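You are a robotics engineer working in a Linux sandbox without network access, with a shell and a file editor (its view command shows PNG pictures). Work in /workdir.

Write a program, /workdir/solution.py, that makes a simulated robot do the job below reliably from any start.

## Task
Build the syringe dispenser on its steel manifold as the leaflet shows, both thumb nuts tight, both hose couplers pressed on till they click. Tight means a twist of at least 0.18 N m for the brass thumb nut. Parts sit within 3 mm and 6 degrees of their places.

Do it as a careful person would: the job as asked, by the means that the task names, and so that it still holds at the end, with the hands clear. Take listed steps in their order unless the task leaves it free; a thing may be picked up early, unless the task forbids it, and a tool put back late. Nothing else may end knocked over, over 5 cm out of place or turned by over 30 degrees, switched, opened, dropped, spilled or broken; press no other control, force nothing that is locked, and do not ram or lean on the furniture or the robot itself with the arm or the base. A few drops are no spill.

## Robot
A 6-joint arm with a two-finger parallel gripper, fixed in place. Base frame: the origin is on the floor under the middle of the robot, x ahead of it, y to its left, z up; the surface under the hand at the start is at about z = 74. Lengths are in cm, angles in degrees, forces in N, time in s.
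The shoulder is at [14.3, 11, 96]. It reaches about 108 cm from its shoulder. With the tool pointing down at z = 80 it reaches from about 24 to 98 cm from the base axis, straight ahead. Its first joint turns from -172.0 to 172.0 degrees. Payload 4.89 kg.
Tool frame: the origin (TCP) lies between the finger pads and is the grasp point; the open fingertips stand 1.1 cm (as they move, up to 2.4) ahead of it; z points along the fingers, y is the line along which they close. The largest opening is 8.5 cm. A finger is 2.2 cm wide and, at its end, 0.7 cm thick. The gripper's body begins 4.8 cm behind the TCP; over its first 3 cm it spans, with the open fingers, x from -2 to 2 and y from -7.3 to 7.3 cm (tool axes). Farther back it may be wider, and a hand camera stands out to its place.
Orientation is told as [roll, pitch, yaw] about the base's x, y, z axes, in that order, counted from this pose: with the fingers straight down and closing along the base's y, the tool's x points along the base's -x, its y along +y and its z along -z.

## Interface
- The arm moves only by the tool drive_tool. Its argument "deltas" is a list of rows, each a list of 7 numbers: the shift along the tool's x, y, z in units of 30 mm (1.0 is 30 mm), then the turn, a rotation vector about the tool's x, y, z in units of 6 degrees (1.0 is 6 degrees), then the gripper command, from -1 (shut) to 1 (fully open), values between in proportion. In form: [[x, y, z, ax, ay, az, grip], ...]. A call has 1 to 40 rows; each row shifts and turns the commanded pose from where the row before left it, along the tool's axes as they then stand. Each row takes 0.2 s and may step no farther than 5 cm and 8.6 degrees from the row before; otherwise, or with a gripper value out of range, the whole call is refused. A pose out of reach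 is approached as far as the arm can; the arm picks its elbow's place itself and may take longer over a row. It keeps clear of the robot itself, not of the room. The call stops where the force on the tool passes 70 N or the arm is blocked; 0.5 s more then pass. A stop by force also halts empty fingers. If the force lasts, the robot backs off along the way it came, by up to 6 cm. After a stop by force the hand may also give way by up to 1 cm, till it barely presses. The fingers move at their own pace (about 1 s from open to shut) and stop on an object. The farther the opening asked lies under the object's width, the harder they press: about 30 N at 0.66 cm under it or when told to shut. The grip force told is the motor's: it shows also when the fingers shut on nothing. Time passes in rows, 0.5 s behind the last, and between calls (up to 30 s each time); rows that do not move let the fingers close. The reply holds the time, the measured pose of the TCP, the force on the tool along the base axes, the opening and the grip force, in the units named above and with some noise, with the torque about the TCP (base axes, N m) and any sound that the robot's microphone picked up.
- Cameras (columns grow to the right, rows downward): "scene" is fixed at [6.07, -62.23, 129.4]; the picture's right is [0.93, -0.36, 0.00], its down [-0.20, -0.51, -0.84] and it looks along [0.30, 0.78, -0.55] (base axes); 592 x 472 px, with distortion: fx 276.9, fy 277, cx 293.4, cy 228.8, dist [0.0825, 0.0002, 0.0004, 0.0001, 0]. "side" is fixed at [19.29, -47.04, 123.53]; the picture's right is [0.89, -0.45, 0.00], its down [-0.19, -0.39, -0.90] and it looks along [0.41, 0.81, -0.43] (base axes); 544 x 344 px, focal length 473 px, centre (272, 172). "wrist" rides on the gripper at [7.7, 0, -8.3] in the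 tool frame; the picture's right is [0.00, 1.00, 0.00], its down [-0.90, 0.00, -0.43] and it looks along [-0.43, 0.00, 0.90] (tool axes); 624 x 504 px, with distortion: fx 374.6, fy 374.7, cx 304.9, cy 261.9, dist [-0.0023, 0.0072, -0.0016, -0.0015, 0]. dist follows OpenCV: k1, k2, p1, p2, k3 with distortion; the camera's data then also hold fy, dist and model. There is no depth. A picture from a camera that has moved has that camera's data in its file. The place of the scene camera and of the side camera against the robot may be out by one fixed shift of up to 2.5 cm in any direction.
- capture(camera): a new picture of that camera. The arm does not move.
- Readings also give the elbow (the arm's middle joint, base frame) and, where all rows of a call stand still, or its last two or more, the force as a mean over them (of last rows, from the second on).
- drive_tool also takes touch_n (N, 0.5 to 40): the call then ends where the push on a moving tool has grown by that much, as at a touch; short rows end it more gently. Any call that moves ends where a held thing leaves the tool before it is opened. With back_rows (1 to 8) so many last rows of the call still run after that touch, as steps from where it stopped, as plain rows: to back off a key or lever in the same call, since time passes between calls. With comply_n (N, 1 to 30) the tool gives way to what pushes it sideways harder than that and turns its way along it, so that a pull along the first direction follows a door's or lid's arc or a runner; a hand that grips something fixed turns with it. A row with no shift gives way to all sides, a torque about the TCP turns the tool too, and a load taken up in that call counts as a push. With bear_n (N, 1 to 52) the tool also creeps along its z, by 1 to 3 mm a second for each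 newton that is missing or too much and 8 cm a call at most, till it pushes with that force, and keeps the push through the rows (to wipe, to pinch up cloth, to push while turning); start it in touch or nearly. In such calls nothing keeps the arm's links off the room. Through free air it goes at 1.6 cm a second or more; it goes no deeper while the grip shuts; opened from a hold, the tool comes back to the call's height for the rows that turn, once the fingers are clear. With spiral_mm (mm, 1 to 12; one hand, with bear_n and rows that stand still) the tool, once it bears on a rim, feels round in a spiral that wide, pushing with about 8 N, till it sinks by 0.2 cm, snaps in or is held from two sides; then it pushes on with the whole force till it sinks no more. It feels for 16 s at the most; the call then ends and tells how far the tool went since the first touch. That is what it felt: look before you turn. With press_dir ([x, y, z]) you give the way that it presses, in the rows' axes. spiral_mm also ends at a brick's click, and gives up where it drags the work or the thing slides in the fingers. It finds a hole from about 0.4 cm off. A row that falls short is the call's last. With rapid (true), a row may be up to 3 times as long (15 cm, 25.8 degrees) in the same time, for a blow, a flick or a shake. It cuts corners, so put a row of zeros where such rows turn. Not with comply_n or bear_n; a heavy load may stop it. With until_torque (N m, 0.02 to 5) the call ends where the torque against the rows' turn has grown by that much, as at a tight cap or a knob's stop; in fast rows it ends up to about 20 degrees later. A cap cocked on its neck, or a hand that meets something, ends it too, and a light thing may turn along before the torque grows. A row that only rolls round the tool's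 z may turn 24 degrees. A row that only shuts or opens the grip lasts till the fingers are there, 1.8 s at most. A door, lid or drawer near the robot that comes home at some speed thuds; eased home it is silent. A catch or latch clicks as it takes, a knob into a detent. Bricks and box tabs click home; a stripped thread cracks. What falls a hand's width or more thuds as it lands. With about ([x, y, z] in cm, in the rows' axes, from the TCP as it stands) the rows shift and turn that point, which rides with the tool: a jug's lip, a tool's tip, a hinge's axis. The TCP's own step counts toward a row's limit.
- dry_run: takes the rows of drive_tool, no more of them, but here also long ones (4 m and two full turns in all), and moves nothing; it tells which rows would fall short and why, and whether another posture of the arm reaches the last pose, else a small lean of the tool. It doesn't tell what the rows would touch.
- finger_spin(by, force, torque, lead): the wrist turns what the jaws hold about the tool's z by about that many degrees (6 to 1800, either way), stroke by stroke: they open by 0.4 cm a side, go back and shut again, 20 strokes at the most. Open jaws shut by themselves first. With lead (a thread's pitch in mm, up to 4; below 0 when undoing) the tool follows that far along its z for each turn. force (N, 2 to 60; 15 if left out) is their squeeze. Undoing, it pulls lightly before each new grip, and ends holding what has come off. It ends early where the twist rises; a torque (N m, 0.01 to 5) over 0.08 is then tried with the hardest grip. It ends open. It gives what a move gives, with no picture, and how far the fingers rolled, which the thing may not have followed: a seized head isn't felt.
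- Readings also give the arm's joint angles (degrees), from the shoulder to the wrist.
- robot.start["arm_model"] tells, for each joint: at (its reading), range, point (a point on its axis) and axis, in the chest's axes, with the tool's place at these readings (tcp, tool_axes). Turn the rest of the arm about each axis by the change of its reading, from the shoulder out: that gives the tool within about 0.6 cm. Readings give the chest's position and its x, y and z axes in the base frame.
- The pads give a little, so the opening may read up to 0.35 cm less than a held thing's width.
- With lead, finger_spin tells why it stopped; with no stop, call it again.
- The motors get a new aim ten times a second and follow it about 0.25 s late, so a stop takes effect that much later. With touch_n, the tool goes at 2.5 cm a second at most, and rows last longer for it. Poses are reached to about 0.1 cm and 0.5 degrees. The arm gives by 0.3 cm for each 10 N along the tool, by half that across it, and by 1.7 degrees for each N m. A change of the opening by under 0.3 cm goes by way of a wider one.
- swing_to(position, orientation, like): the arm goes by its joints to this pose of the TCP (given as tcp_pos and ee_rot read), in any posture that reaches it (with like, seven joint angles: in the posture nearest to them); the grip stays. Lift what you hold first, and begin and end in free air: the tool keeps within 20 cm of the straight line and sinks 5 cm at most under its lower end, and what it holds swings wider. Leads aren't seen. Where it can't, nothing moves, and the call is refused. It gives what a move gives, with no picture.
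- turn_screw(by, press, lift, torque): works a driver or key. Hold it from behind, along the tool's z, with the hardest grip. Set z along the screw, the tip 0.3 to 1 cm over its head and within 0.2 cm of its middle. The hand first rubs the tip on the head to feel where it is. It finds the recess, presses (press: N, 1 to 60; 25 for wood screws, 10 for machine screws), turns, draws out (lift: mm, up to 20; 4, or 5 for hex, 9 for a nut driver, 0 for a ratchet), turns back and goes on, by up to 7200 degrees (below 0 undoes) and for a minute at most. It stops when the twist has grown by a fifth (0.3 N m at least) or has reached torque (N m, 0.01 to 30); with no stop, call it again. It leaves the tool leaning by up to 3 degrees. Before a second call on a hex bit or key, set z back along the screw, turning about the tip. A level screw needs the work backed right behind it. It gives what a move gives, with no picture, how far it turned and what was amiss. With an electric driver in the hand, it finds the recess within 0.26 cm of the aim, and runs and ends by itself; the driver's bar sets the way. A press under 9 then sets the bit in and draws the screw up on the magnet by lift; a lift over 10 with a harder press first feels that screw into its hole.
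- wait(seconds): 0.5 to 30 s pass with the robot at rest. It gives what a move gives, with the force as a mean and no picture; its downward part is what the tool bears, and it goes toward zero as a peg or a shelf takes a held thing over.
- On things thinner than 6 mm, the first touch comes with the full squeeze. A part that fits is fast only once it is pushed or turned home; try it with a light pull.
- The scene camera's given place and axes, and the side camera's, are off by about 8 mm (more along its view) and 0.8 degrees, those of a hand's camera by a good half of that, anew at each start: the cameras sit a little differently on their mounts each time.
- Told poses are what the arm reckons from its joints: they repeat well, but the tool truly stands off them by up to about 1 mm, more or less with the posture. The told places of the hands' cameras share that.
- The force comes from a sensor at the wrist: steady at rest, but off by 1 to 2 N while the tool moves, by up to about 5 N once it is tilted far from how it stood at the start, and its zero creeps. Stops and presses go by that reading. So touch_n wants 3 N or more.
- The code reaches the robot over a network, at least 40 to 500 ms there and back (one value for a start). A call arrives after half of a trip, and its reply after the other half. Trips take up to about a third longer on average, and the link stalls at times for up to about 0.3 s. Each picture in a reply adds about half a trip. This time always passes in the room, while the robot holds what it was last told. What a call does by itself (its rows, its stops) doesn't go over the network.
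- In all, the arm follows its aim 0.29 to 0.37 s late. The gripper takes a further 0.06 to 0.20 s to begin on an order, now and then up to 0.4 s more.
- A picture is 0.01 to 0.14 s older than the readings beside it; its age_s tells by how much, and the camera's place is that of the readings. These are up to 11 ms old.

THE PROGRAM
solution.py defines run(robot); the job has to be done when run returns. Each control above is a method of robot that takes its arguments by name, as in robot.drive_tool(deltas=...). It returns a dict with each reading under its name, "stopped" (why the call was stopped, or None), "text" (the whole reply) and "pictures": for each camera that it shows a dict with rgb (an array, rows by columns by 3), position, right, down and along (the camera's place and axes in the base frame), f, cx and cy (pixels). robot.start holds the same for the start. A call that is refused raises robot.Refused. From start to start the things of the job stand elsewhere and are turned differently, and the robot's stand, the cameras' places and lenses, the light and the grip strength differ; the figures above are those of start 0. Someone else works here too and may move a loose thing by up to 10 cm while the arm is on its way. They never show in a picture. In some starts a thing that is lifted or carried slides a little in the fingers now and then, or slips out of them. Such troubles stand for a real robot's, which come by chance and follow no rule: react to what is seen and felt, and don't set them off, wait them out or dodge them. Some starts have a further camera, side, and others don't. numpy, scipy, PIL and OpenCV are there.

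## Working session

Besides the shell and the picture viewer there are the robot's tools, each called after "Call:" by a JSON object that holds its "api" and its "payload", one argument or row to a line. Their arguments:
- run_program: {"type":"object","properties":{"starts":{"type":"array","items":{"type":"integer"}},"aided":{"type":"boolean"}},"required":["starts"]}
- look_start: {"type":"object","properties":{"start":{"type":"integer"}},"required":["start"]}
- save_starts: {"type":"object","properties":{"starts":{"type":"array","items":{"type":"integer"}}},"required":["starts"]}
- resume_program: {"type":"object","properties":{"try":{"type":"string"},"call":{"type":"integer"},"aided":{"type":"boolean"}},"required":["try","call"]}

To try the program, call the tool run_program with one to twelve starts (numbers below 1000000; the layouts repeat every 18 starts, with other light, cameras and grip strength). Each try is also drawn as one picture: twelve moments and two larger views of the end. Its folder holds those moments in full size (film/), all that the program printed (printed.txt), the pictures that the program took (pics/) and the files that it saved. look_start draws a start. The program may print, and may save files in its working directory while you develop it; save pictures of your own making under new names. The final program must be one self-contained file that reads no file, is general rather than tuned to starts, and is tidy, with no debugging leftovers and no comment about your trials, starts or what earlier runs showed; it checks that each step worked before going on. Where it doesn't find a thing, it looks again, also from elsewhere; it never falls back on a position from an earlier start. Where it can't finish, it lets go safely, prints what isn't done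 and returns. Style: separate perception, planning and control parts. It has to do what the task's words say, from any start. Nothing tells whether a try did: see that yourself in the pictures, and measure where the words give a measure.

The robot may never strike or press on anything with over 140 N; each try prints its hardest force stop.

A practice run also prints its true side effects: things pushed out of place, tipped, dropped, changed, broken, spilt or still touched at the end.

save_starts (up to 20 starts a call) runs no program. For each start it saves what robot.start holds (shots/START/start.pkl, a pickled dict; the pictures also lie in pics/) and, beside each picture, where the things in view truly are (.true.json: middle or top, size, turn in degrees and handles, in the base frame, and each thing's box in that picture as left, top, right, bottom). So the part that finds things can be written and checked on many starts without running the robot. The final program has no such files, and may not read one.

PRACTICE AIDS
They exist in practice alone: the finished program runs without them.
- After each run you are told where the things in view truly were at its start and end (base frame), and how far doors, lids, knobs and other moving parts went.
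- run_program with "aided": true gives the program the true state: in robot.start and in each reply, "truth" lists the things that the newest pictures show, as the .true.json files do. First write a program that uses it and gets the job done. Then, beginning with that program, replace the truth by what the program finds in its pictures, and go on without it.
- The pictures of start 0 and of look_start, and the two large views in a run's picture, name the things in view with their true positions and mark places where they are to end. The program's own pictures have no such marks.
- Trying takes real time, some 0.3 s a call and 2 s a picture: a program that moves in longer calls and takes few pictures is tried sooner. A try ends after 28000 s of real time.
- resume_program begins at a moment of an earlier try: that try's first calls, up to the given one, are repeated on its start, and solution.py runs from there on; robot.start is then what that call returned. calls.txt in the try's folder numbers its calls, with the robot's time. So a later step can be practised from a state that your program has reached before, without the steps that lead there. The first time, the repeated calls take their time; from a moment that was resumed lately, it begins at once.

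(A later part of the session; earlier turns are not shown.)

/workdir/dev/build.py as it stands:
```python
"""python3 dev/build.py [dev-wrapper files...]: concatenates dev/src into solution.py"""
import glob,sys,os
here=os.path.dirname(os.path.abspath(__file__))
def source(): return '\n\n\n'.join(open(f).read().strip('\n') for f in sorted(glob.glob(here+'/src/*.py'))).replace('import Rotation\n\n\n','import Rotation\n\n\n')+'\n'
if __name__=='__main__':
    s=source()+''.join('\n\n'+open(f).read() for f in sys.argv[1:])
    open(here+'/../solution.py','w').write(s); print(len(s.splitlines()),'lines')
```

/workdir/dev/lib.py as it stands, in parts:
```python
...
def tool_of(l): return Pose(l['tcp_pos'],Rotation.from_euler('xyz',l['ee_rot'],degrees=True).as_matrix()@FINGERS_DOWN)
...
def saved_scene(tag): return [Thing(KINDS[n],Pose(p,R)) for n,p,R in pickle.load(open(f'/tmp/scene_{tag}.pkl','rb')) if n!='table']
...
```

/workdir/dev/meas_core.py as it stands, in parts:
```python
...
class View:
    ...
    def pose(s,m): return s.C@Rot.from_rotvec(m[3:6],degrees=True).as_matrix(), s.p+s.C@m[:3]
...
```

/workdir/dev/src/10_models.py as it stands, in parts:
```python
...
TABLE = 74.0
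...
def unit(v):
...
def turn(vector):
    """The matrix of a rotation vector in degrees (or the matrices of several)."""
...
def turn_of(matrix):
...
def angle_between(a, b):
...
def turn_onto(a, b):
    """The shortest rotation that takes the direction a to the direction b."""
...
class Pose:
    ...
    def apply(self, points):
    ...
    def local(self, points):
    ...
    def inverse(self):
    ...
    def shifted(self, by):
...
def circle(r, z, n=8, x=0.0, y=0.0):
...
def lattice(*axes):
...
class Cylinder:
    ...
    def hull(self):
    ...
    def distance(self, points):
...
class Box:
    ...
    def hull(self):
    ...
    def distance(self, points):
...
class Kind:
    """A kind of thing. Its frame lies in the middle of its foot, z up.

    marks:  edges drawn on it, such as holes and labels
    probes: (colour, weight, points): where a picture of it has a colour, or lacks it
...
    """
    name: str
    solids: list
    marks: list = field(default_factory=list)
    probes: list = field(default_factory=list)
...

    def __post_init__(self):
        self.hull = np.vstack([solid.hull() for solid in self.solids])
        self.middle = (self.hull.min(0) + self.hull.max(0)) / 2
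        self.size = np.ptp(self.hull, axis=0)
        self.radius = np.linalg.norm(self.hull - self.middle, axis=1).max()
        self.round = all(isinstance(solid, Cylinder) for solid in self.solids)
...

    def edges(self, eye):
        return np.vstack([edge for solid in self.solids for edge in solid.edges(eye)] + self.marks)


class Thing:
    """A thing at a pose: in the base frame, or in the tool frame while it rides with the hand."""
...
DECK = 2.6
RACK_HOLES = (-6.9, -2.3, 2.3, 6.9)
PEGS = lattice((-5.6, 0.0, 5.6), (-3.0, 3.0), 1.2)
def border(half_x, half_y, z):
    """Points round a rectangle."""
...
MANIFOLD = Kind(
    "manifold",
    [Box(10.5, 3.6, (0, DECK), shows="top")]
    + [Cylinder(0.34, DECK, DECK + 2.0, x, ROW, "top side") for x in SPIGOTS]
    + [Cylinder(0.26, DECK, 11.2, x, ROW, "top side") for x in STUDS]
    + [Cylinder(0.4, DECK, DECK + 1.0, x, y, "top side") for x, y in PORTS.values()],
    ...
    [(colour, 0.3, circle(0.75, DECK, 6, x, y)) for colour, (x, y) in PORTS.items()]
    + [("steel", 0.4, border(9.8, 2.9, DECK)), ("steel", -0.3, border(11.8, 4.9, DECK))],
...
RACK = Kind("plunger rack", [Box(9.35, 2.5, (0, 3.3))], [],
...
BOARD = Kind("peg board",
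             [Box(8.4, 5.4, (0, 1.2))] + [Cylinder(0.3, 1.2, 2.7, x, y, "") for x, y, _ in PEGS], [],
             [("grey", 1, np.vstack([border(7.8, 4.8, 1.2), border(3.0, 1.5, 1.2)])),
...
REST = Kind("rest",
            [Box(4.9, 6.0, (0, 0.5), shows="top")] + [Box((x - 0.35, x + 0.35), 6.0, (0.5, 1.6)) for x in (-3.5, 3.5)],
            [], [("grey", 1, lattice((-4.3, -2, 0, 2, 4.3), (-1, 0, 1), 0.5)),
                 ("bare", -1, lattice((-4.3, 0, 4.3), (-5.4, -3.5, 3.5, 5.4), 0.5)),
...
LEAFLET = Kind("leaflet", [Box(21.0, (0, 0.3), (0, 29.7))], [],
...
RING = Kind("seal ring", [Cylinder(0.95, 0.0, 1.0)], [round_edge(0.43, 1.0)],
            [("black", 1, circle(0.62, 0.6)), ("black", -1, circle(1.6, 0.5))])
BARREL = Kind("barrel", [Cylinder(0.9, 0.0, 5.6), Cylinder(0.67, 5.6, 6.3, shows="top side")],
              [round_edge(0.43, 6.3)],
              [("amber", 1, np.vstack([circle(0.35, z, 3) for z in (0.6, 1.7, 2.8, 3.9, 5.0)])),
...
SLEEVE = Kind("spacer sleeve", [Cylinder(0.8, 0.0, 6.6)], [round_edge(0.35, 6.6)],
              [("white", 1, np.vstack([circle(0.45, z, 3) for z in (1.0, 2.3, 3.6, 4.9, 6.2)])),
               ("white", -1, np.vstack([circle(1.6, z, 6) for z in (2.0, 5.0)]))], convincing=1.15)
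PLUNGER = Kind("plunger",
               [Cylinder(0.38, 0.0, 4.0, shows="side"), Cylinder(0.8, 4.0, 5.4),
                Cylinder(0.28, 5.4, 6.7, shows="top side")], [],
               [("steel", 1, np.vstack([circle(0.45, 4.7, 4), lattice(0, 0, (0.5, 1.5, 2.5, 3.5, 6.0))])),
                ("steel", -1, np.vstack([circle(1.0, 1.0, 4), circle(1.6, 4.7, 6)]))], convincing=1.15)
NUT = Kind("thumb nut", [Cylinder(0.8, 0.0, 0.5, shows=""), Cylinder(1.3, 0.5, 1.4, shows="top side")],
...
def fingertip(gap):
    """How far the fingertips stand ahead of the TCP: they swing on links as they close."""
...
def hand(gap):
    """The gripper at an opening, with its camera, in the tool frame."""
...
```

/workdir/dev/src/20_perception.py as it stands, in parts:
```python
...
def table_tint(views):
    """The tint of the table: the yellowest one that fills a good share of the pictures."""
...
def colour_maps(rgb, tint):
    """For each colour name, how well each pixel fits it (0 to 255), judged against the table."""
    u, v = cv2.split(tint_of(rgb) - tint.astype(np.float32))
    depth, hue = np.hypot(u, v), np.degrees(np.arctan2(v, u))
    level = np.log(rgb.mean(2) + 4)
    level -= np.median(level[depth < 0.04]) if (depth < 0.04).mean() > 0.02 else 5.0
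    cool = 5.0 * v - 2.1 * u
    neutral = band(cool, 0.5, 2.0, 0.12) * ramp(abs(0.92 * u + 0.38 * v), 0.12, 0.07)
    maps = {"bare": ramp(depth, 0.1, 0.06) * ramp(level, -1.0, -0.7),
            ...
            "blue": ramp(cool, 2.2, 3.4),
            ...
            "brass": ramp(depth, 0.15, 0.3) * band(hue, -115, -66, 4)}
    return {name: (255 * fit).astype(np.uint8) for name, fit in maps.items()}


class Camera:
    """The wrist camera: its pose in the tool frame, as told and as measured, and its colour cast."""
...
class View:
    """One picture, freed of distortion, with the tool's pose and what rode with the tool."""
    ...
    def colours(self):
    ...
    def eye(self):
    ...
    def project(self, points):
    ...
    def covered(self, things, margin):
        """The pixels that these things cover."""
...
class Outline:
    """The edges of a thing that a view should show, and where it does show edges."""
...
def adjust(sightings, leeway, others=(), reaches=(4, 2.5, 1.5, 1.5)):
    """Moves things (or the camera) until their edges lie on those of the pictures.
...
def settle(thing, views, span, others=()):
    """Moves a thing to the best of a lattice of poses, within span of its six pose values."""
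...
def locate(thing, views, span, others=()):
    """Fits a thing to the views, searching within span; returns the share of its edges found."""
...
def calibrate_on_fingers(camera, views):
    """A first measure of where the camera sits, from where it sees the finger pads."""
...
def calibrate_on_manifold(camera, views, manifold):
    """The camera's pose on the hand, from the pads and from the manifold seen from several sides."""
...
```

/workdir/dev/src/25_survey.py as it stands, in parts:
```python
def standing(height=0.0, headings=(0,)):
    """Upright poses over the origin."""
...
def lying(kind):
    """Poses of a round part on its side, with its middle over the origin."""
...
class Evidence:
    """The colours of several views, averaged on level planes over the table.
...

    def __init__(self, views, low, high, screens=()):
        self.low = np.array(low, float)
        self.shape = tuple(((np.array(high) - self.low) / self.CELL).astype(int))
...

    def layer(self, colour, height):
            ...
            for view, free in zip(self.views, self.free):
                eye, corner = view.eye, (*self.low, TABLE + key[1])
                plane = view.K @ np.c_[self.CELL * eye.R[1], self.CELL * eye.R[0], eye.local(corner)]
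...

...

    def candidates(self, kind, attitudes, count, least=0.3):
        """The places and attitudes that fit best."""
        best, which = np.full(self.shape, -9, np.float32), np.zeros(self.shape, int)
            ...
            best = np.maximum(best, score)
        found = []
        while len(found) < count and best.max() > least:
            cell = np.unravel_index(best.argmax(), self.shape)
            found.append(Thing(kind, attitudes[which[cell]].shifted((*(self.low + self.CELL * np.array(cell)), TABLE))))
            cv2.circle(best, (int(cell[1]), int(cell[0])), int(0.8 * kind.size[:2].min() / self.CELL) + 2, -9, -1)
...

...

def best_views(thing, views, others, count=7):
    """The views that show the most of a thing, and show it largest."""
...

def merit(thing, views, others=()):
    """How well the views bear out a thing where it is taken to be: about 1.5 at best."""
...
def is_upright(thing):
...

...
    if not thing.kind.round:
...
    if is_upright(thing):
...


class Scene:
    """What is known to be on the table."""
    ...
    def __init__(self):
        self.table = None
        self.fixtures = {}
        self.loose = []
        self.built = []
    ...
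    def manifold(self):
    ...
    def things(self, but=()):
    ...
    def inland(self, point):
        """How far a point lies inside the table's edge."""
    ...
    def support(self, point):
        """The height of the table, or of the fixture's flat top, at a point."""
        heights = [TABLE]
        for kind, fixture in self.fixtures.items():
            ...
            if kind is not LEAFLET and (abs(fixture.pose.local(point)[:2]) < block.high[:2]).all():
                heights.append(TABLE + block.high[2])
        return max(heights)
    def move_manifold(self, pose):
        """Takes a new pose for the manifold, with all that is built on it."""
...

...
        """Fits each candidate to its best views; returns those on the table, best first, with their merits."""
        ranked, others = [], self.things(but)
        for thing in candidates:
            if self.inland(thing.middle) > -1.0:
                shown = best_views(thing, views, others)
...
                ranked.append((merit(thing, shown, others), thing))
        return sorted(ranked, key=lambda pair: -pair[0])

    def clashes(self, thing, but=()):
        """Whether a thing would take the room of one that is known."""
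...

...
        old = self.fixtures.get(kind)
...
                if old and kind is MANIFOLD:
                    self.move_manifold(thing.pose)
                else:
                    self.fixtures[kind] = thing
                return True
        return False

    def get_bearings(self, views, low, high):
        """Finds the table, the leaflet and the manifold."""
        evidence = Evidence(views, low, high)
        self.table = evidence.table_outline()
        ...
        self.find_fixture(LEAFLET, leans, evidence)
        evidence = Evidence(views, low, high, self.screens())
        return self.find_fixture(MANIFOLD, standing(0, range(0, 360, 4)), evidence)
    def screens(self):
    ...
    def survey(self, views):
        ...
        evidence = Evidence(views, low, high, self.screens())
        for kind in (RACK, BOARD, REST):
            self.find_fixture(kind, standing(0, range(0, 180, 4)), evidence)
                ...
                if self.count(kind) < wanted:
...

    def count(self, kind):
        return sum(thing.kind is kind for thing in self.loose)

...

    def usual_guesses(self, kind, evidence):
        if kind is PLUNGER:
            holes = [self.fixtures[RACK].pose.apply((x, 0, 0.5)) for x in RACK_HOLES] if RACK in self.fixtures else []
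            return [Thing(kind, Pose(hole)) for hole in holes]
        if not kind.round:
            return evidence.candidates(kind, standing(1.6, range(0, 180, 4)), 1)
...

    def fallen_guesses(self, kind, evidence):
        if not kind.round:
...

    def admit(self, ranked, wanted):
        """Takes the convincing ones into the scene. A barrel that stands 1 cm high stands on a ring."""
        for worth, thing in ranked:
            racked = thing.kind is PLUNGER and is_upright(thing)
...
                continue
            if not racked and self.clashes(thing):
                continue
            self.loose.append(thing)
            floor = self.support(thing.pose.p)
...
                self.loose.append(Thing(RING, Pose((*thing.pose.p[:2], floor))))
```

View /tmp/a.png

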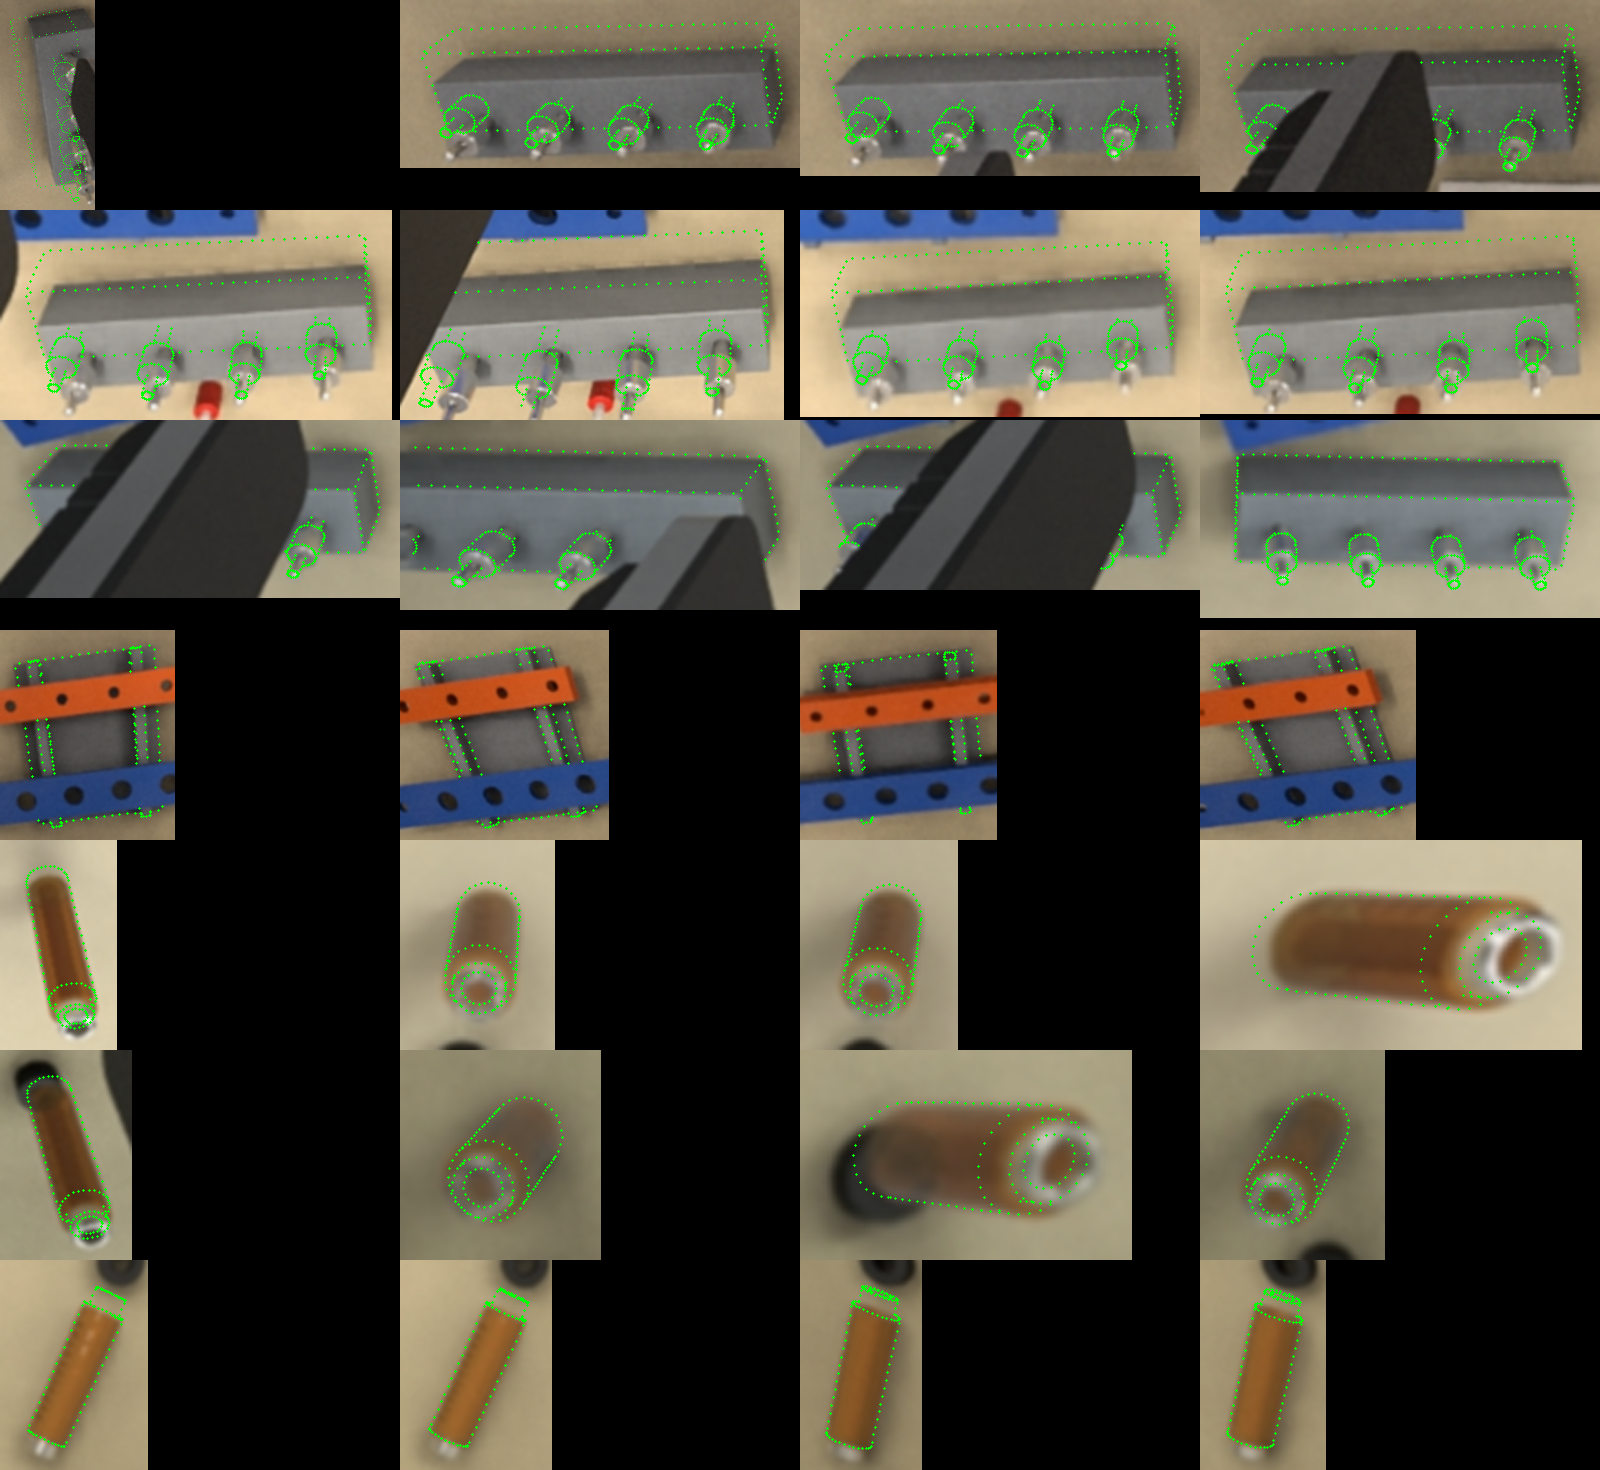

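```bash
cd /workdir/dev; python3 - <<'E'
s=open('src/10_models.py').read()
s=s.replace('''            [("grey", 1, border(8.7, 1.9, 3.0)), ("bare", -0.5, border(8.7, 1.9, 3.0)),
             ("grey", -1, border(10.3, 3.5, 2.5))])''','''            [("steel", 1, np.vstack([border(8.9, 2.1, z) for z in (0.0, 3.0)])),
             ("steel", -1, np.vstack([border(10.0, 3.1, z) for z in (0.0, 3.5)]))], convincing=0.9)''')
s=s.replace('''              ("grey", -1, border(9.3, 6.3, 1.0))])''','''              ("grey", -1, border(9.3, 6.3, 1.0))], convincing=1.1)''')
s=s.replace('''                 ("grey", -1, border(5.8, 7.0, 0.5))])''','''                 ("grey", -1, border(5.8, 7.0, 0.5))], convincing=1.1)''')
s=s.replace('''("steel", -0.3, border(11.8, 4.9, DECK))])''','''("steel", -0.3, border(11.8, 4.9, DECK))],
    convincing=1.1)''')
s=s.replace('''               ("amber", -1, np.vstack([circle(1.7, z, 6) for z in (1.5, 4.0)]))])''','''               ("amber", -1, np.vstack([circle(1.7, z, 6) for z in (1.5, 4.0)])),
               ("steel", 0.25, circle(0.5, 6.0, 4))], convincing=1.25)''')
s=s.replace('''for z in (2.0, 5.0)]))])''','''for z in (2.0, 5.0)]))], convincing=1.15)''')
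s=s.replace('''circle(1.6, 4.7, 6)]))])''','''circle(1.6, 4.7, 6)]))], convincing=1.15)''')
s=s.replace('''    probes: (colour, weight, points): where a picture of it has a colour, or lacks it
''','''    probes: (colour, weight, points): where a picture of it has a colour, or lacks it
    convincing: the least merit at which it counts as seen
''')
s=s.replace('''    probes: list = field(default_factory=list)
''','''    probes: list = field(default_factory=list)
    convincing: float = 1.35
''')
s=s.replace('''        self.round = all(isinstance(solid, Cylinder) for solid in self.solids)
''','''        self.round = all(isinstance(solid, Cylinder) for solid in self.solids)
        spine = self.size * (Z if self.round else X)
        self.core = self.middle + np.outer(np.linspace(-0.2, 0.35, 5), spine)
''')
open('src/10_models.py','w').write(s)
s=open('src/25_survey.py').read()
s=s.replace("others, count=5)","others, count=7)")
s=s.replace('''    CONVINCING = 0.85
''','')
a=s.index("    def rank("); b=s.index("    def get_bearings")
s=s[:a]+'''    def rank(self, candidates, views, shift, but=()):
        """Fits each candidate to its best views; returns those on the table, best first, with their merits."""
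        ranked, others = [], self.things(but)
        for thing in candidates:
            if self.inland(thing.middle) > -1.0:
                shown = best_views(thing, views, others)
                locate_resting(thing, shown, shift, others)
                ranked.append((merit(thing, shown, others), thing))
        return sorted(ranked, key=lambda pair: -pair[0])

    def clashes(self, thing, but=()):
        """Whether a thing would take the room of one that is known."""
        core = thing.pose.apply(thing.kind.core)
        return any(other.distance(core).min() < 0.15 for other in self.things(but))

    def find_fixture(self, kind, attitudes, evidence):
        old = self.fixtures.get(kind)
        guesses = evidence.candidates(kind, attitudes, 2, 0.2) + ([Thing(kind, old.pose)] if old else [])
        for worth, thing in self.rank(guesses, evidence.views, 1.0, [old]):
            if worth > kind.convincing and not self.clashes(thing, [old, *self.built]):
                if old and kind is MANIFOLD:
                    self.move_manifold(thing.pose)
                else:
                    self.fixtures[kind] = thing
                return True
        return False

'''+s[b:]
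s=s.replace("evidence, views)\n","evidence)\n")
a=s.index("def span_of"); b=s.index("class Scene")
s=s[:a]+'''def locate_resting(thing, views, shift, others):
    """Fits a thing that rests on something level, or lies propped up, within shift of its place."""
    if not thing.kind.round:
        return locate(thing, views, (shift, shift, 0, 0, 0, 4 * shift), others)
    if is_upright(thing):
        return locate(thing, views, (shift, shift, 0, 0, 0, 0), others)
    settle(thing, views, (shift, shift, 0, 0, 0, 12 * shift), others)
    leeway = (0.3, 0.3, 0.3, 6, 6, 3) if len(views) > 1 else (0.3, 0.3, 0.02, 0.5, 0.5, 3)
    return adjust([(view, thing) for view in views], {thing: leeway}, others, (5, 4, 3, 2, 1.5))


'''+s[b:]
a=s.index("                    self.admit(self.rank(")
s=s[:a]+'''                    self.admit(self.rank(guesses(kind, evidence), views, 0.5), wanted)

    def count(self, kind):
        return sum(thing.kind is kind for thing in self.loose)

    def supported(self, kind, evidence, heights):
        """Upright candidates at those heights, where something is there to stand on."""
        return [thing for height in heights
                for thing in evidence.candidates(kind, standing(height), self.LOOSE[kind] + 3)
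                if abs(self.support(thing.pose.p) - TABLE - height) < 0.1]

    def usual_guesses(self, kind, evidence):
        if kind is PLUNGER:
            holes = [self.fixtures[RACK].pose.apply((x, 0, 0.5)) for x in RACK_HOLES] if RACK in self.fixtures else []
            return [Thing(kind, Pose(hole)) for hole in holes]
        if not kind.round:
            return evidence.candidates(kind, standing(1.6, range(0, 180, 4)), 1)
        guesses = self.supported(kind, evidence, (0.0, 1.2))
        if kind is BARREL:
            guesses += evidence.candidates(kind, standing(1.0), 5) + evidence.candidates(kind, lying(kind), 5)
        return guesses

    def fallen_guesses(self, kind, evidence):
        if not kind.round:
            return evidence.candidates(kind, standing(0.0, range(0, 180, 4)), 2)
        return evidence.candidates(kind, lying(kind), self.LOOSE[kind] + 3) + self.supported(kind, evidence, (DECK,))

    def admit(self, ranked, wanted):
        """Takes the convincing ones into the scene. A barrel that stands 1 cm high stands on a ring."""
        for worth, thing in ranked:
            racked = thing.kind is PLUNGER and is_upright(thing)
            if self.count(thing.kind) >= wanted or worth < (0.55 if racked else thing.kind.convincing):
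                continue
            if not racked and self.clashes(thing):
                continue
            self.loose.append(thing)
            floor = self.support(thing.pose.p)
            if thing.kind is BARREL and is_upright(thing) and thing.pose.p[2] - floor > 0.5:
                self.loose.append(Thing(RING, Pose((*thing.pose.p[:2], floor))))
'''
open('src/25_survey.py','w').write(s)
E
sed -i 's/if w>.5 or t in/if w>.85 or t in/' t_sur.py; time python3 t_sur.py
```

```text
tart0 2+7s  leaf:(178),(178)/175,(175),(175) mani:161/(164),(164) rack:127 boar:165 rest:151 plat:191 bar:194 slee:150,146 barr:162,154,152,152,(129),(119),(111),(107),(88) nut:191,189 coup:168 coup:169 ring:180,179,177,176,(94) plun:90,82,79,79
tart1 2+7s  leaf:(177),(177)/174,(174),(173) mani:168/(166),(166) rack:128 boar:158 rest:152 plat:195 bar:180 slee:155,138 barr:163,(162),153,(152),148,147,(126),(121),(117),(111),(94) nut:192,192 coup:172 coup:174 ring:183,182,179,174,(86) plun:82,74,73,72
tart2 3+7s  leaf:(182),(182)/180,(180),(180) mani:161/(164),(164) rack:124 boar:167 rest:145 plat:193 bar:195 slee:145,132 barr:161,147,142,(137),137,(123),(110),(103),(100),(90) nut:190,183 coup:171 coup:176 ring:179,179,178,178,(101),(98),(91) plun:76,74,70,68
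tart5 2+7s  leaf:(181),(181)/178,(178),(178) mani:166/(166),(166) rack:118 boar:160 rest:143,(113) plat:189 bar:193 slee:154,150,(109) barr:159,157,149,145,(125),(120),(120),(108),(105),(92),(87) nut:190,186 coup:165 coup:166 ring:176,175,173,172 plun:79,79,78,75
rt201 2+7s  leaf:(173)/176,(176),(174) mani:165/(165),(165) rack: boar:164,(85) rest:149 plat:191 bar:195 slee:154,140 barr:155,154,148,145,(117),(114),(113),(101) nut:192,188 coup:171 coup:171 ring:182,181,180,173 plun:(112),(112),(110),(106),(98)
    ERR ['plunger@[72.1  1.4 77.8]  tilt0', 'plunger@[73.1 -3.1 77.8]  tilt0', 'plunger@[74.2 -7.6 77.8]  tilt0', 'plunger@[ 75.2 -12.1  77.8]  tilt0'] MISSING ['plunger']
rt202 2+8s  leaf:(174),(174)/172,(170),(170) mani:165/(167),(166) rack:119 boar:164 rest:145,(93) plat:192 bar:195 slee:153,138 barr:157,153,152,147,(119),(118),(117),(111) nut:190,179 coup:176 coup:171 ring:180,179,178,178,(90),(87) plun:83,78,73,70
rt204 2+7s  leaf:(178),(178)/177,(177),(177) mani:168/(170),(170) rack:131 boar:170 rest:149 plat:194 bar:195 slee:149,147 barr:164,162,158,142,(129),(117),(116),(107),(97),(88),(87) nut:195,187 coup:178 coup:172 ring:184,184,182,181,(89),(87) plun:86,80,75,75
rt205 2+7s  leaf:(178),(178)/174,(174),(174) mani:159,(87)/(163),(162) rack:121 boar:156 rest:152 plat:192 bar:195 slee:150/(97),(95),(88) barr:171,(163),159,158,139 nut:190,179 coup:172 coup:174 ring:182,179,177,177,(86) plun:70,68,68,65
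    ERR [] MISSING ['spacer sleeve']
rt206 2+7s  leaf:(180)/179,(179),(179) mani:166,(90)/(167),(167) rack: boar:168,(94) rest:143 plat:193 bar:195 slee:153,147 barr:166,160,160,155,(136),(127),(121),(120),(98) nut:185,180 coup:179 coup:172 ring:184,183,182,181,(104),(99) plun:(112),(102),(89)
    ERR ['plunger@[78.   6.  77.8]  tilt0', 'plunger@[79.1  1.5 77.8]  tilt0', 'plunger@[80.1 -3.  77.8]  tilt0', 'plunger@[81.2 -7.5 77.8]  tilt0'] MISSING ['plunger']
rt207 2+7s  leaf:(175),(175)/179,(179),(179) mani:163,(91)/(164),(163) rack:122 boar:167 rest:149 plat:192 bar:195 slee:154,139,(86) barr:159,158,157,(149),144,(138),(133),(132),(127) nut:192,191 coup:176 coup:175 ring:179,178,176,(98),(97) plun:85,83,79,72
    ERR ['plunger@[84.8 -8.6 77.8] [ 0.66 -0.01  0.05] tilt0'] MISSING []
rt208 2+6s  leaf:(178)/174,(174),(174) mani:165,(87)/(166),(165) rack:128 boar:173 rest:136 plat:191 bar:193 slee:153,(109)/140 barr:165,161,156,(151),148,(138),(131),(127),(116),(103),(87) nut:183,177 coup:174 coup:175 ring:183,183,182,181,(108),(97),(93) plun:94,93,88,85
rt209 2+7s  leaf:(166)/168,(168),(168) mani:166,(86)/(167),(167) rack:128,(87) boar:167 rest:154 plat:194 bar:188 slee:153,151 barr:159,157,147,146,(133),(122),(115),(112),(112),(102) nut:194,192 coup:170 coup:171 ring:183,182,182,179,(85) plun:76,72,72,69
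rt210 2+6s  leaf:(181)/178,(177),(177) mani:161/(160),(159) rack:119 boar:160 rest:141 plat:189 bar:191 slee:153,144 barr:151,(148),146,(144),143,134,(118),(107),(98) nut:189,188 coup:170,(87) coup:164 ring:175,175,170,(87) plun:80,78,75,74
    ERR ['ring@[60.4 34.7 74.5] [-0.46  0.24  0.  ] tilt0', 'plunger@[ 78.3 -17.3  77.8] [ 0.46 -0.68  0.05] tilt0'] MISSING []
rt211 2+7s  leaf:(174),(174)/179,(179),(179) mani:168/(167),(167) rack:127,(95) boar:170 rest:147 plat:193 bar:195 slee:153,143 barr:168,166,158,157,(134),(132),(132),(122),(100) nut:191,175 coup:172 coup:174 ring:181,181,179,176,(93) plun:89,82,79,78
    ERR ['plunger@[69.6  6.5 77.8] [ 0.34 -0.15  0.05] tilt0'] MISSING []
rt212 2+7s  leaf:(183),(183)/181,(181),(181) mani:171,(96)/(172),(172) rack:137,(108) boar:176,(97) rest:162 plat:195 bar:190 slee:152,152,(94) barr:155,152,(145),143,143,(138),(134),(117),(117),(92),(86),(86) nut:194,187 coup:181 coup:173 ring:187,186,186,185,(98) plun:87,86,84,82
rt214 2+7s  leaf:(179),(179)/178,(178),(178) mani:172,(95)/(172),(172) rack:136 boar:173 rest:121 plat:195 bar:193 slee:149,139,(89),(87) barr:(178),163,162,(160),158,153,(148),(142),(134),(132),(113),(108),(103) nut:186,181 coup:180 coup:173 ring:188,187,186,185,(109),(105),(104) plun:104,100,98,80
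real	1m14.270s
user	2m25.580s
sys	0m0.867s
```

```bash
cd /workdir/dev; python3 - <<'E'
s=open('src/25_survey.py').read()
s=s.replace('''    def candidates(self, kind, attitudes, count, least=0.3):
        """The places and attitudes that fit best."""''','''    def candidates(self, kind, attitudes, count, least=0.3, taken=()):
        """The places and attitudes that fit best, apart from the ground of the things in 'taken'."""''')
s=s.replace('''        found = []
        while len(found)''','''        for thing in taken:
            cells = (thing.pose.apply(thing.kind.hull)[:, 1::-1] - self.low[::-1]) / self.CELL
            cv2.fillConvexPoly(best, cv2.convexHull(cells.round().astype(np.int32)), -9)
        found = []
        while len(found)''')
s=s.replace('''        guesses = evidence.candidates(kind, attitudes, 2, 0.2) + ([Thing(kind, old.pose)] if old else [])
''','''        taken = [fixture for fixture in self.fixtures.values() if fixture is not old]
        guesses = evidence.candidates(kind, attitudes, 3, 0.1, taken) + ([Thing(kind, old.pose)] if old else [])
''')
s=s.replace("(RACK, BOARD, REST)","(BOARD, REST, RACK)")
s=s.replace('''self.admit(self.rank(guesses(kind, evidence), views, 0.5), wanted)''','''self.admit(self.rank(guesses(kind, evidence), views, 0.5), wanted)''')
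s=s.replace('''        if kind is BARREL:
            guesses +=''','''        if kind is SLEEVE and BOARD in self.fixtures:
            guesses += [Thing(kind, Pose(peg)) for peg in self.fixtures[BOARD].pose.apply(PEGS)]
        if kind is BARREL:
            guesses +=''')
s=s.replace('''    if is_upright(thing):
        return locate(thing, views, (shift''','''    if is_upright(thing):
        shift = min(shift, 0.2) if thing.kind is PLUNGER else shift
        return locate(thing, views, (shift''')
open('src/25_survey.py','w').write(s)
s=open('src/10_models.py').read()
s=s.replace('''("steel", -1, np.vstack([border(10.0, 3.1, z) for z in (0.0, 3.5)]))], convincing=0.9)''','''("steel", -1, np.vstack([border(10.3, 3.4, z) for z in (0.0, 3.3)]))], convincing=1.0)''')
open('src/10_models.py','w').write(s)
s=open('t_sur.py').read()
s=s.replace("    err=[]\n","    err=[f'hi-reject {t.kind.name} {t.pose.p} {t.axis}' for rs in log.values() for r in rs for w,t in r if w>1.65 and t.kind in sc.LOOSE and t not in sc.things()]\n")
open('t_sur.py','w').write(s)
E
time python3 t_sur.py | sed 's/leaf.*rack/rack/'
```

```text
tart0 2+8s  rack:129 plat:191 bar:194 slee:150,(150),146,(146) barr:162,154,152,152,(129),(119),(111),(107),(88) nut:191,189 coup:168 coup:169 ring:180,179,177,176,(94) plun:90,82,79,78
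tart1 2+8s  rack:135 plat:195 bar:180 slee:155,(155),143,(138) barr:163,(162),153,(152),148,147,(126),(121),(117),(111),(94) nut:192,192 coup:172 coup:174 ring:183,182,179,174,(86) plun:74,74,73,71
tart2 2+8s  rack:127 plat:193 bar:195 slee:145,(145),132,(132) barr:161,147,142,(137),137,(123),(110),(103),(100),(90) nut:190,183 coup:171 coup:176 ring:179,179,178,178,(101),(98),(91) plun:77,74,71,69
tart5 2+8s  rack:125 plat:189 bar:193 slee:154,(154),150,(150),(109) barr:159,157,149,145,(125),(120),(120),(108),(105),(92),(87) nut:190,186 coup:165 coup:166 ring:176,175,173,172 plun:79,79,78,75
rt201 2+8s  rack:128 plat:191 bar:195 slee:154,(154),140,(140) barr:155,154,148,145,(117),(114),(113),(101) nut:192,188 coup:171 coup:171 ring:182,181,180,173 plun:74,68,67,67
rt202 3+8s  rack:122 plat:192 bar:195 slee:153,(153),138,(137) barr:157,153,152,147,(119),(118),(117),(111) nut:190,179 coup:176 coup:171 ring:180,179,178,178,(90),(87) plun:83,78,74,70
rt204 2+9s  rack:133 plat:194 bar:195 slee:149,(148),147,(147) barr:164,162,158,142,(129),(117),(116),(107),(97),(88),(87) nut:195,187 coup:178 coup:172 ring:184,184,182,181,(89),(88),(87) plun:86,80,76,75
rt205 3+8s  rack:125 plat:192 bar:195 slee:150,(150),125 barr:171,(163),159,158,139 nut:190,179 coup:172 coup:174 ring:182,179,177,177,(86) plun:71,69,69,67
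rt206 2+8s  rack:130 plat:193 bar:195 slee:153,(153),147,(147) barr:166,160,160,155,(136),(127),(121),(120),(98) nut:185,180 coup:179 coup:172 ring:184,183,182,181,(104),(99) plun:85,83,79,73
rt207 3+9s  rack:127 plat:192 bar:195 slee:154,(154),139,(139),(86) barr:159,158,157,(149),144,(138),(133),(132),(127) nut:192,191 coup:176 coup:175 ring:179,178,176,(98),(97) plun:83,78,73,73
rt208 3+8s  rack:132 plat:191 bar:193 slee:153,(153),149,(109) barr:165,161,156,(151),148,(138),(131),(127),(116),(103),(87) nut:183,177 coup:174 coup:175 ring:183,183,182,181,(108),(97),(93) plun:94,93,87,86
rt209 3+8s  rack:133,(112),(87) plat:194 bar:188 slee:156,154,(153),(151) barr:159,157,147,146,(133),(122),(115),(112),(112),(102) nut:194,192 coup:170 coup:171 ring:183,182,182,179,(85) plun:76,73,72,70
rt210 2+8s  rack:121 plat:189 bar:191 slee:153,(153),144,(144) barr:151,(148),146,(144),143,134,(118),(107),(98) nut:189,188 coup:170,(87) coup:164 ring:175,175,170,(87) plun:80,80,72,70
    ERR ['ring@[60.4 34.7 74.5] [-0.46  0.24  0.  ] tilt0'] MISSING []
rt211 2+8s  rack:133,(97),(91) plat:193 bar:195 slee:153,(152),143,(143) barr:168,166,158,157,(134),(132),(132),(122),(100) nut:191,175 coup:172 coup:174 ring:181,181,179,176,(93) plun:82,80,79,77
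rt212 3+8s  rack:141 plat:195 bar:190 slee:155,153,(152),(152),(94) barr:155,152,(145),143,143,(138),(134),(117),(117),(92),(86),(86) nut:194,187 coup:181 coup:173 ring:187,186,186,185,(98) plun:87,86,84,82
rt214 3+8s  rack:137 plat:195 bar:193 slee:149,(149),139,(139),(89),(87),(87) barr:(178),163,162,(160),158,153,(148),(142),(134),(132),(113),(108),(103) nut:186,181 coup:180 coup:173 ring:188,187,186,185,(109),(105),(104) plun:105,101,100,80
    ERR ['hi-reject barrel [65.75 -8.89 74.7 ] [ 0.08  0.99 -0.06]'] MISSING []
real	1m26.152s
user	2m48.746s
sys	0m0.677s
```

```bash
cd /workdir/dev; python3 - <<'E'
s=open('src/20_perception.py').read()
s=s.replace('''    return {name: (255''','''    maps["amber"] *= 1 - cv2.dilate(np.maximum(maps["orange"], maps["red"]), np.ones((5, 5)))
    return {name: (255''')
open('src/20_perception.py','w').write(s)
s=open('src/25_survey.py').read()
s=s.replace('''        self.table = None
''','''        self.table = None
        self.level = TABLE
''')
s=s.replace("heights = [TABLE]","heights = [self.level]").replace("heights.append(TABLE + block.high[2])","heights.append(self.level + block.high[2])")
s=s.replace("self.support(thing.pose.p) - TABLE - height","self.support(thing.pose.p) - self.level - height")
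s=s.replace('''    def __init__(self, views, low, high, screens=()):
        self.low = np.array(low, float)''','''    def __init__(self, views, low, high, level, screens=()):
        self.low, self.level = np.array(low, float), level''')
s=s.replace("(*self.low, TABLE + key[1])","(*self.low, self.level + key[1])").replace("np.array(cell)), TABLE))))","np.array(cell)), self.level))))")
s=s.replace("Evidence(views, low, high)","Evidence(views, low, high, self.level)").replace("Evidence(views, low, high, self.screens())","Evidence(views, low, high, self.level, self.screens())")
s+='''
    def has_strangers(self, view, point, radius):
        """Whether the view shows something on the table near the point that the scene doesn't know of."""
        ground = [p for p in circle(radius, self.level, 16, *point[:2]) if self.inland(p) > 1.5]
        if len(ground) < 3:
            return False
        area = np.zeros(view.size[::-1], np.uint8)
        cv2.fillConvexPoly(area, cv2.convexHull(view.project(np.array(ground)).round().astype(np.int32)), 1)
        scale = view.K[0, 0] / np.linalg.norm(view.eye.p - point)
        odd = area * (view.colours["bare"] < 60) * ~view.covered([*view.riders, *self.things()], int(0.6 * scale))
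        return bool(cv2.erode(odd, np.ones((int(0.55 * scale),) * 2), borderValue=0).any())

    def refit_manifold(self, view, shift):
        """Brings the manifold's pose up to date from one view; returns the share of its edges found."""
        probe = Thing(MANIFOLD, self.manifold.pose)
        settle(probe, [view], (shift, shift, 0, 0, 0, 3 * shift), self.built)
        share = adjust([(view, probe)], {probe: (0.2, 0.2, 0.04, 0, 0, 0.5)}, self.things([self.manifold]))
        if share > 0.45:
            self.move_manifold(probe.pose)
        return share


def track_in_hand(held, view):
    """Updates the pose of the held part in the hand; returns its merit.

    One view can hardly tell a shift towards the camera, so the part is taken to be where it
    was, unless a wider search shows clearly that it has slid.
    """
    def fitted(span, leeway):
        twin = Thing(held.kind, held.pose, riding=True)
        view.riders[1:] = [twin]
        settle(twin, [view], span)
        share = adjust([(view, twin)], {twin: leeway})
        return share + merit(twin, [view]), twin.pose

    swing = 0 if held.kind.round else 0.3
    still = fitted(np.zeros(6), (0.06, 0.05, 0.04, 0.2, 0.6, swing))
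    slid = fitted((0.4, 0, 1.2, 0, 16, 0), (0.15, 0.05, 0.3, 0.3, 4, swing))
    worth, held.pose = slid if slid[0] > still[0] + 0.1 else still
    view.riders[1:] = [held]
    return merit(held, [view])
'''
open('src/25_survey.py','w').write(s)
E
cat > src/30_planning.py <<'E'
# ======================================================================================
# Planning
# ======================================================================================

TRAVEL = 14.5      # height over the table at which the lowest point of hand and load travels
LOOK = 9.0         # least height of the fingertips over the table before a part has been looked at
PLAY = 0.7         # how much wider than a part the fingers open where room is short

# The width of each part between the fingers, and the height of the fingertips over its foot.
GRIPS = {RING: (1.9, 0.25), BARREL: (1.8, 3.2), SLEEVE: (1.6, 3.8), PLUNGER: (1.6, 4.2), NUT: (2.6, 0.45),
         PLATE: (3.2, -0.4), BAR: (2.2, -0.2), **{kind: (1.6, 0.45) for kind in COUPLERS.values()}}


@dataclass(eq=False)
class Seat:
    """Where a part belongs: its foot in the manifold's frame, and how far it slides on to get there."""
    kind: Kind
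    place: tuple
    depth: float


def leaflet_steps():
    """The seats of all parts, step by step."""
    return [("couplers", [Seat(COUPLERS[colour], (x, y, DECK), 1.0) for colour, (x, y) in PORTS.items()]),
            ("seal rings", [Seat(RING, (x, ROW, DECK), 2.0) for x in SPIGOTS]),
            ("barrels", [Seat(BARREL, (x, ROW, 3.6), 1.0) for x in SPIGOTS]),
            ("spacer sleeves", [Seat(SLEEVE, (x, ROW, DECK), 8.6) for x in STUDS]),
            ("clamp plate", [Seat(PLATE, (0, ROW, 9.2), 2.0)]),
            ("thumb nuts", [Seat(NUT, (x, ROW, 9.8), 1.4) for x in STUDS]),
            ("plungers", [Seat(PLUNGER, (x, ROW, 5.9), 4.0) for x in SPIGOTS]),
            ("drive bar", [Seat(BAR, (0, ROW, 11.3), 1.3)])]


def pointing_down(position, heading=0.0):
    return Pose(position, turn(Z * heading) @ FINGERS_DOWN)


def lean_and_heading(pose):
    """A tool's orientation as a turn about the vertical, followed by a lean (a rotation vector)."""
    lean = turn_onto(-Z, pose.R[:, 2])
    return turn_of(lean), turn_of(lean.T @ pose.R @ FINGERS_DOWN)[2]


def between(start, end, swing=0.0, step=4.5):
    """Poses from start to end, close enough for one row each; the heading turns by about 'swing'."""
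    (lean0, heading0), (lean1, heading1) = lean_and_heading(start), lean_and_heading(end)
    swing += (heading1 - heading0 - swing + 180) % 360 - 180
    count = int(np.ceil(max(np.linalg.norm(end.p - start.p) / step, (abs(swing) + np.linalg.norm(lean1 - lean0)) / 8, 1)))
    return [Pose(start.p + t * (end.p - start.p), turn(lean0 + t * (lean1 - lean0)) @ turn(Z * (heading0 + t * swing)) @ FINGERS_DOWN)
            for t in np.arange(1, count + 1) / count]


def spheres_in(box, radius):
    """Spheres (x, y, z, r) that line a box."""
    radius = min(radius, (box.high - box.low).min() / 2)
    centres = lattice(*(np.linspace(a + radius, b - radius, int(np.ceil((b - a) / (2 * radius) - 1e-6)))
                        for a, b in zip(box.low, box.high)))
    centres = centres[box.distance(centres) > -1.01 * radius]
    return np.c_[centres, np.full(len(centres), radius)]


@functools.lru_cache(maxsize=None)
def hand_spheres(gap):
    boxes = [*hand(gap).kind.solids, CAMERA_BODY]
    return np.vstack([spheres_in(box, 0.25 if box.high[2] > -1.0 else 0.5 if box.high[2] > -5.0 else 1.0) for box in boxes])


def body_spheres(gap, held=None):
    """The hand and what it holds as spheres in the tool frame."""
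    spheres = hand_spheres(round(gap, 1))
    if held is None:
        return spheres
    kind = held.kind
    load = spheres_in(Box(*zip(kind.hull.min(0), kind.hull.max(0))), 0.8)
    return np.vstack([spheres, np.c_[held.pose.apply(load[:, :3]), load[:, 3]]])


def hang(tool, gap, held=None):
    """How far the lowest point of the hand and its load lies under the TCP."""
    spheres = body_spheres(gap, held)
    return float(np.max(spheres[:, 3] - spheres[:, :3] @ tool.R[2]))


def clearance(centres, radii, things):
    """For each set of spheres, the least distance from any of the things (3 cm at most)."""
    least = np.full(centres.shape[:-1], 3.0)
    radii = np.broadcast_to(radii, least.shape)
    for thing in things:
        near = np.linalg.norm(centres - thing.middle, axis=-1) < thing.kind.radius + radii + 3.0
        if near.any():
            least[near] = np.minimum(least[near], thing.distance(centres[near]) - radii[near])
    return least.min(-1)


def hand_room(tools, spheres, things):
    return clearance(np.array([tool.apply(spheres[:, :3]) for tool in tools]), spheres[:, 3], things)


class Linkage:
    """The arm's joints, after the model that the robot tells."""

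    def __init__(self, start):
        model, chest = start["arm_model"], Pose(start["chest position"], np.array(start["chest axes"]).T)
        self.moving = np.flatnonzero(np.any(model["axis"], axis=1))
        self.rest, self.limits = (np.array(model[key])[self.moving] for key in ("at", "range"))
        self.points = chest.apply(np.array(model["point"])[self.moving])
        self.axes = unit(np.array(model["axis"])[self.moving] @ chest.R.T)
        self.tool = chest @ Pose(model["tcp"], Rotation.from_matrix(np.array(model["tool_axes"]).T).as_matrix())

    def forward(self, joints):
        """The tool's pose, and a point and the axis of each joint."""
        pose, points, axes = Pose(), [], []
        for point, axis, R in zip(self.points, self.axes, turn(self.axes * (joints - self.rest)[:, None])):
            points.append(pose.apply(point))
            axes.append(pose.R @ axis)
            pose = pose @ Pose(point - R @ point, R)
        return pose @ self.tool, np.array(points), np.array(axes)

    def solve(self, goal):
        """The joint angles for a pose in the arm's usual posture; None if it is out of reach or near a limit."""
        joints = self.rest.copy()
        joints[0] += np.degrees(np.arctan2(*goal.p[1::-1]) - np.arctan2(*self.tool.p[1::-1]))
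        joints[5] += joints[0] - self.rest[0] - lean_and_heading(goal)[1] + lean_and_heading(self.tool)[1]
        for _ in range(25):
            tool, points, axes = self.forward(joints)
            error = np.r_[goal.p - tool.p, turn_of(goal.R @ tool.R.T)]
            if abs(error).max() < 0.05:
                joints[5] = (joints[5] + 180) % 360 - 180
                margin = np.minimum(joints - self.limits[:, 0], self.limits[:, 1] - joints)
                return joints if margin.min() > 8 and abs(joints[4]) > 20 else None
            slopes = np.vstack([np.radians(np.cross(axes, tool.p - points)).T, axes.T])
            step = np.linalg.solve(slopes.T @ slopes + 1e-4 * np.eye(6), slopes.T @ error)
            joints += step * min(1.0, 20 / abs(step).max())
        return None

    def link_points(self, joints):
        """Points along the forearm and the wrist."""
        tool, points, _ = self.forward(joints)
        chain = [*points[2:5], tool.apply(-24.2 * Z), tool.apply(-17.0 * Z)]
        return np.vstack([np.linspace(a, b, 6) for a, b in zip(chain, chain[1:])])


@dataclass
class Stance:
    """A pose of the hand at a part, the opening it has there, and the room left round it."""
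    tool: Pose
    gap: float
    room: float = 0.0


class Planner:
    LINK_RADIUS = 6.0

    def __init__(self, scene, linkage):
        self.scene, self.linkage = scene, linkage

    def arm_fits(self, tool):
        joints = self.linkage.solve(tool)
        if joints is None:
            return False
        points = self.linkage.link_points(joints)
        return (points[:, 2].min() > self.scene.level + self.LINK_RADIUS + 1.0
                and clearance(points[None], self.LINK_RADIUS, self.scene.things())[0] > 0.5)

    def choose(self, tools, gaps, ignore, now, costs=0.0):
        """The stance with the most room that the arm can come down into; ties go to the shortest turn."""
        things, options = self.scene.things(ignore), []
        turns = np.array([np.linalg.norm(turn_of(tool.R @ now.R.T)) for tool in tools])
        for gap in gaps:
            spheres = body_spheres(gap)
            room = np.min([hand_room([tool.shifted(rise * Z) for tool in tools], spheres, things) for rise in (0, 1.5, 4)], axis=0)
            worth = np.minimum(room, 0.9) + 0.4 * gap - turns / 900 - costs
            options += [(w, Stance(tool, gap, r)) for w, tool, r in zip(worth, tools, room)
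                        if tool.p[2] - hang(tool, gap) > self.scene.level - 0.1]
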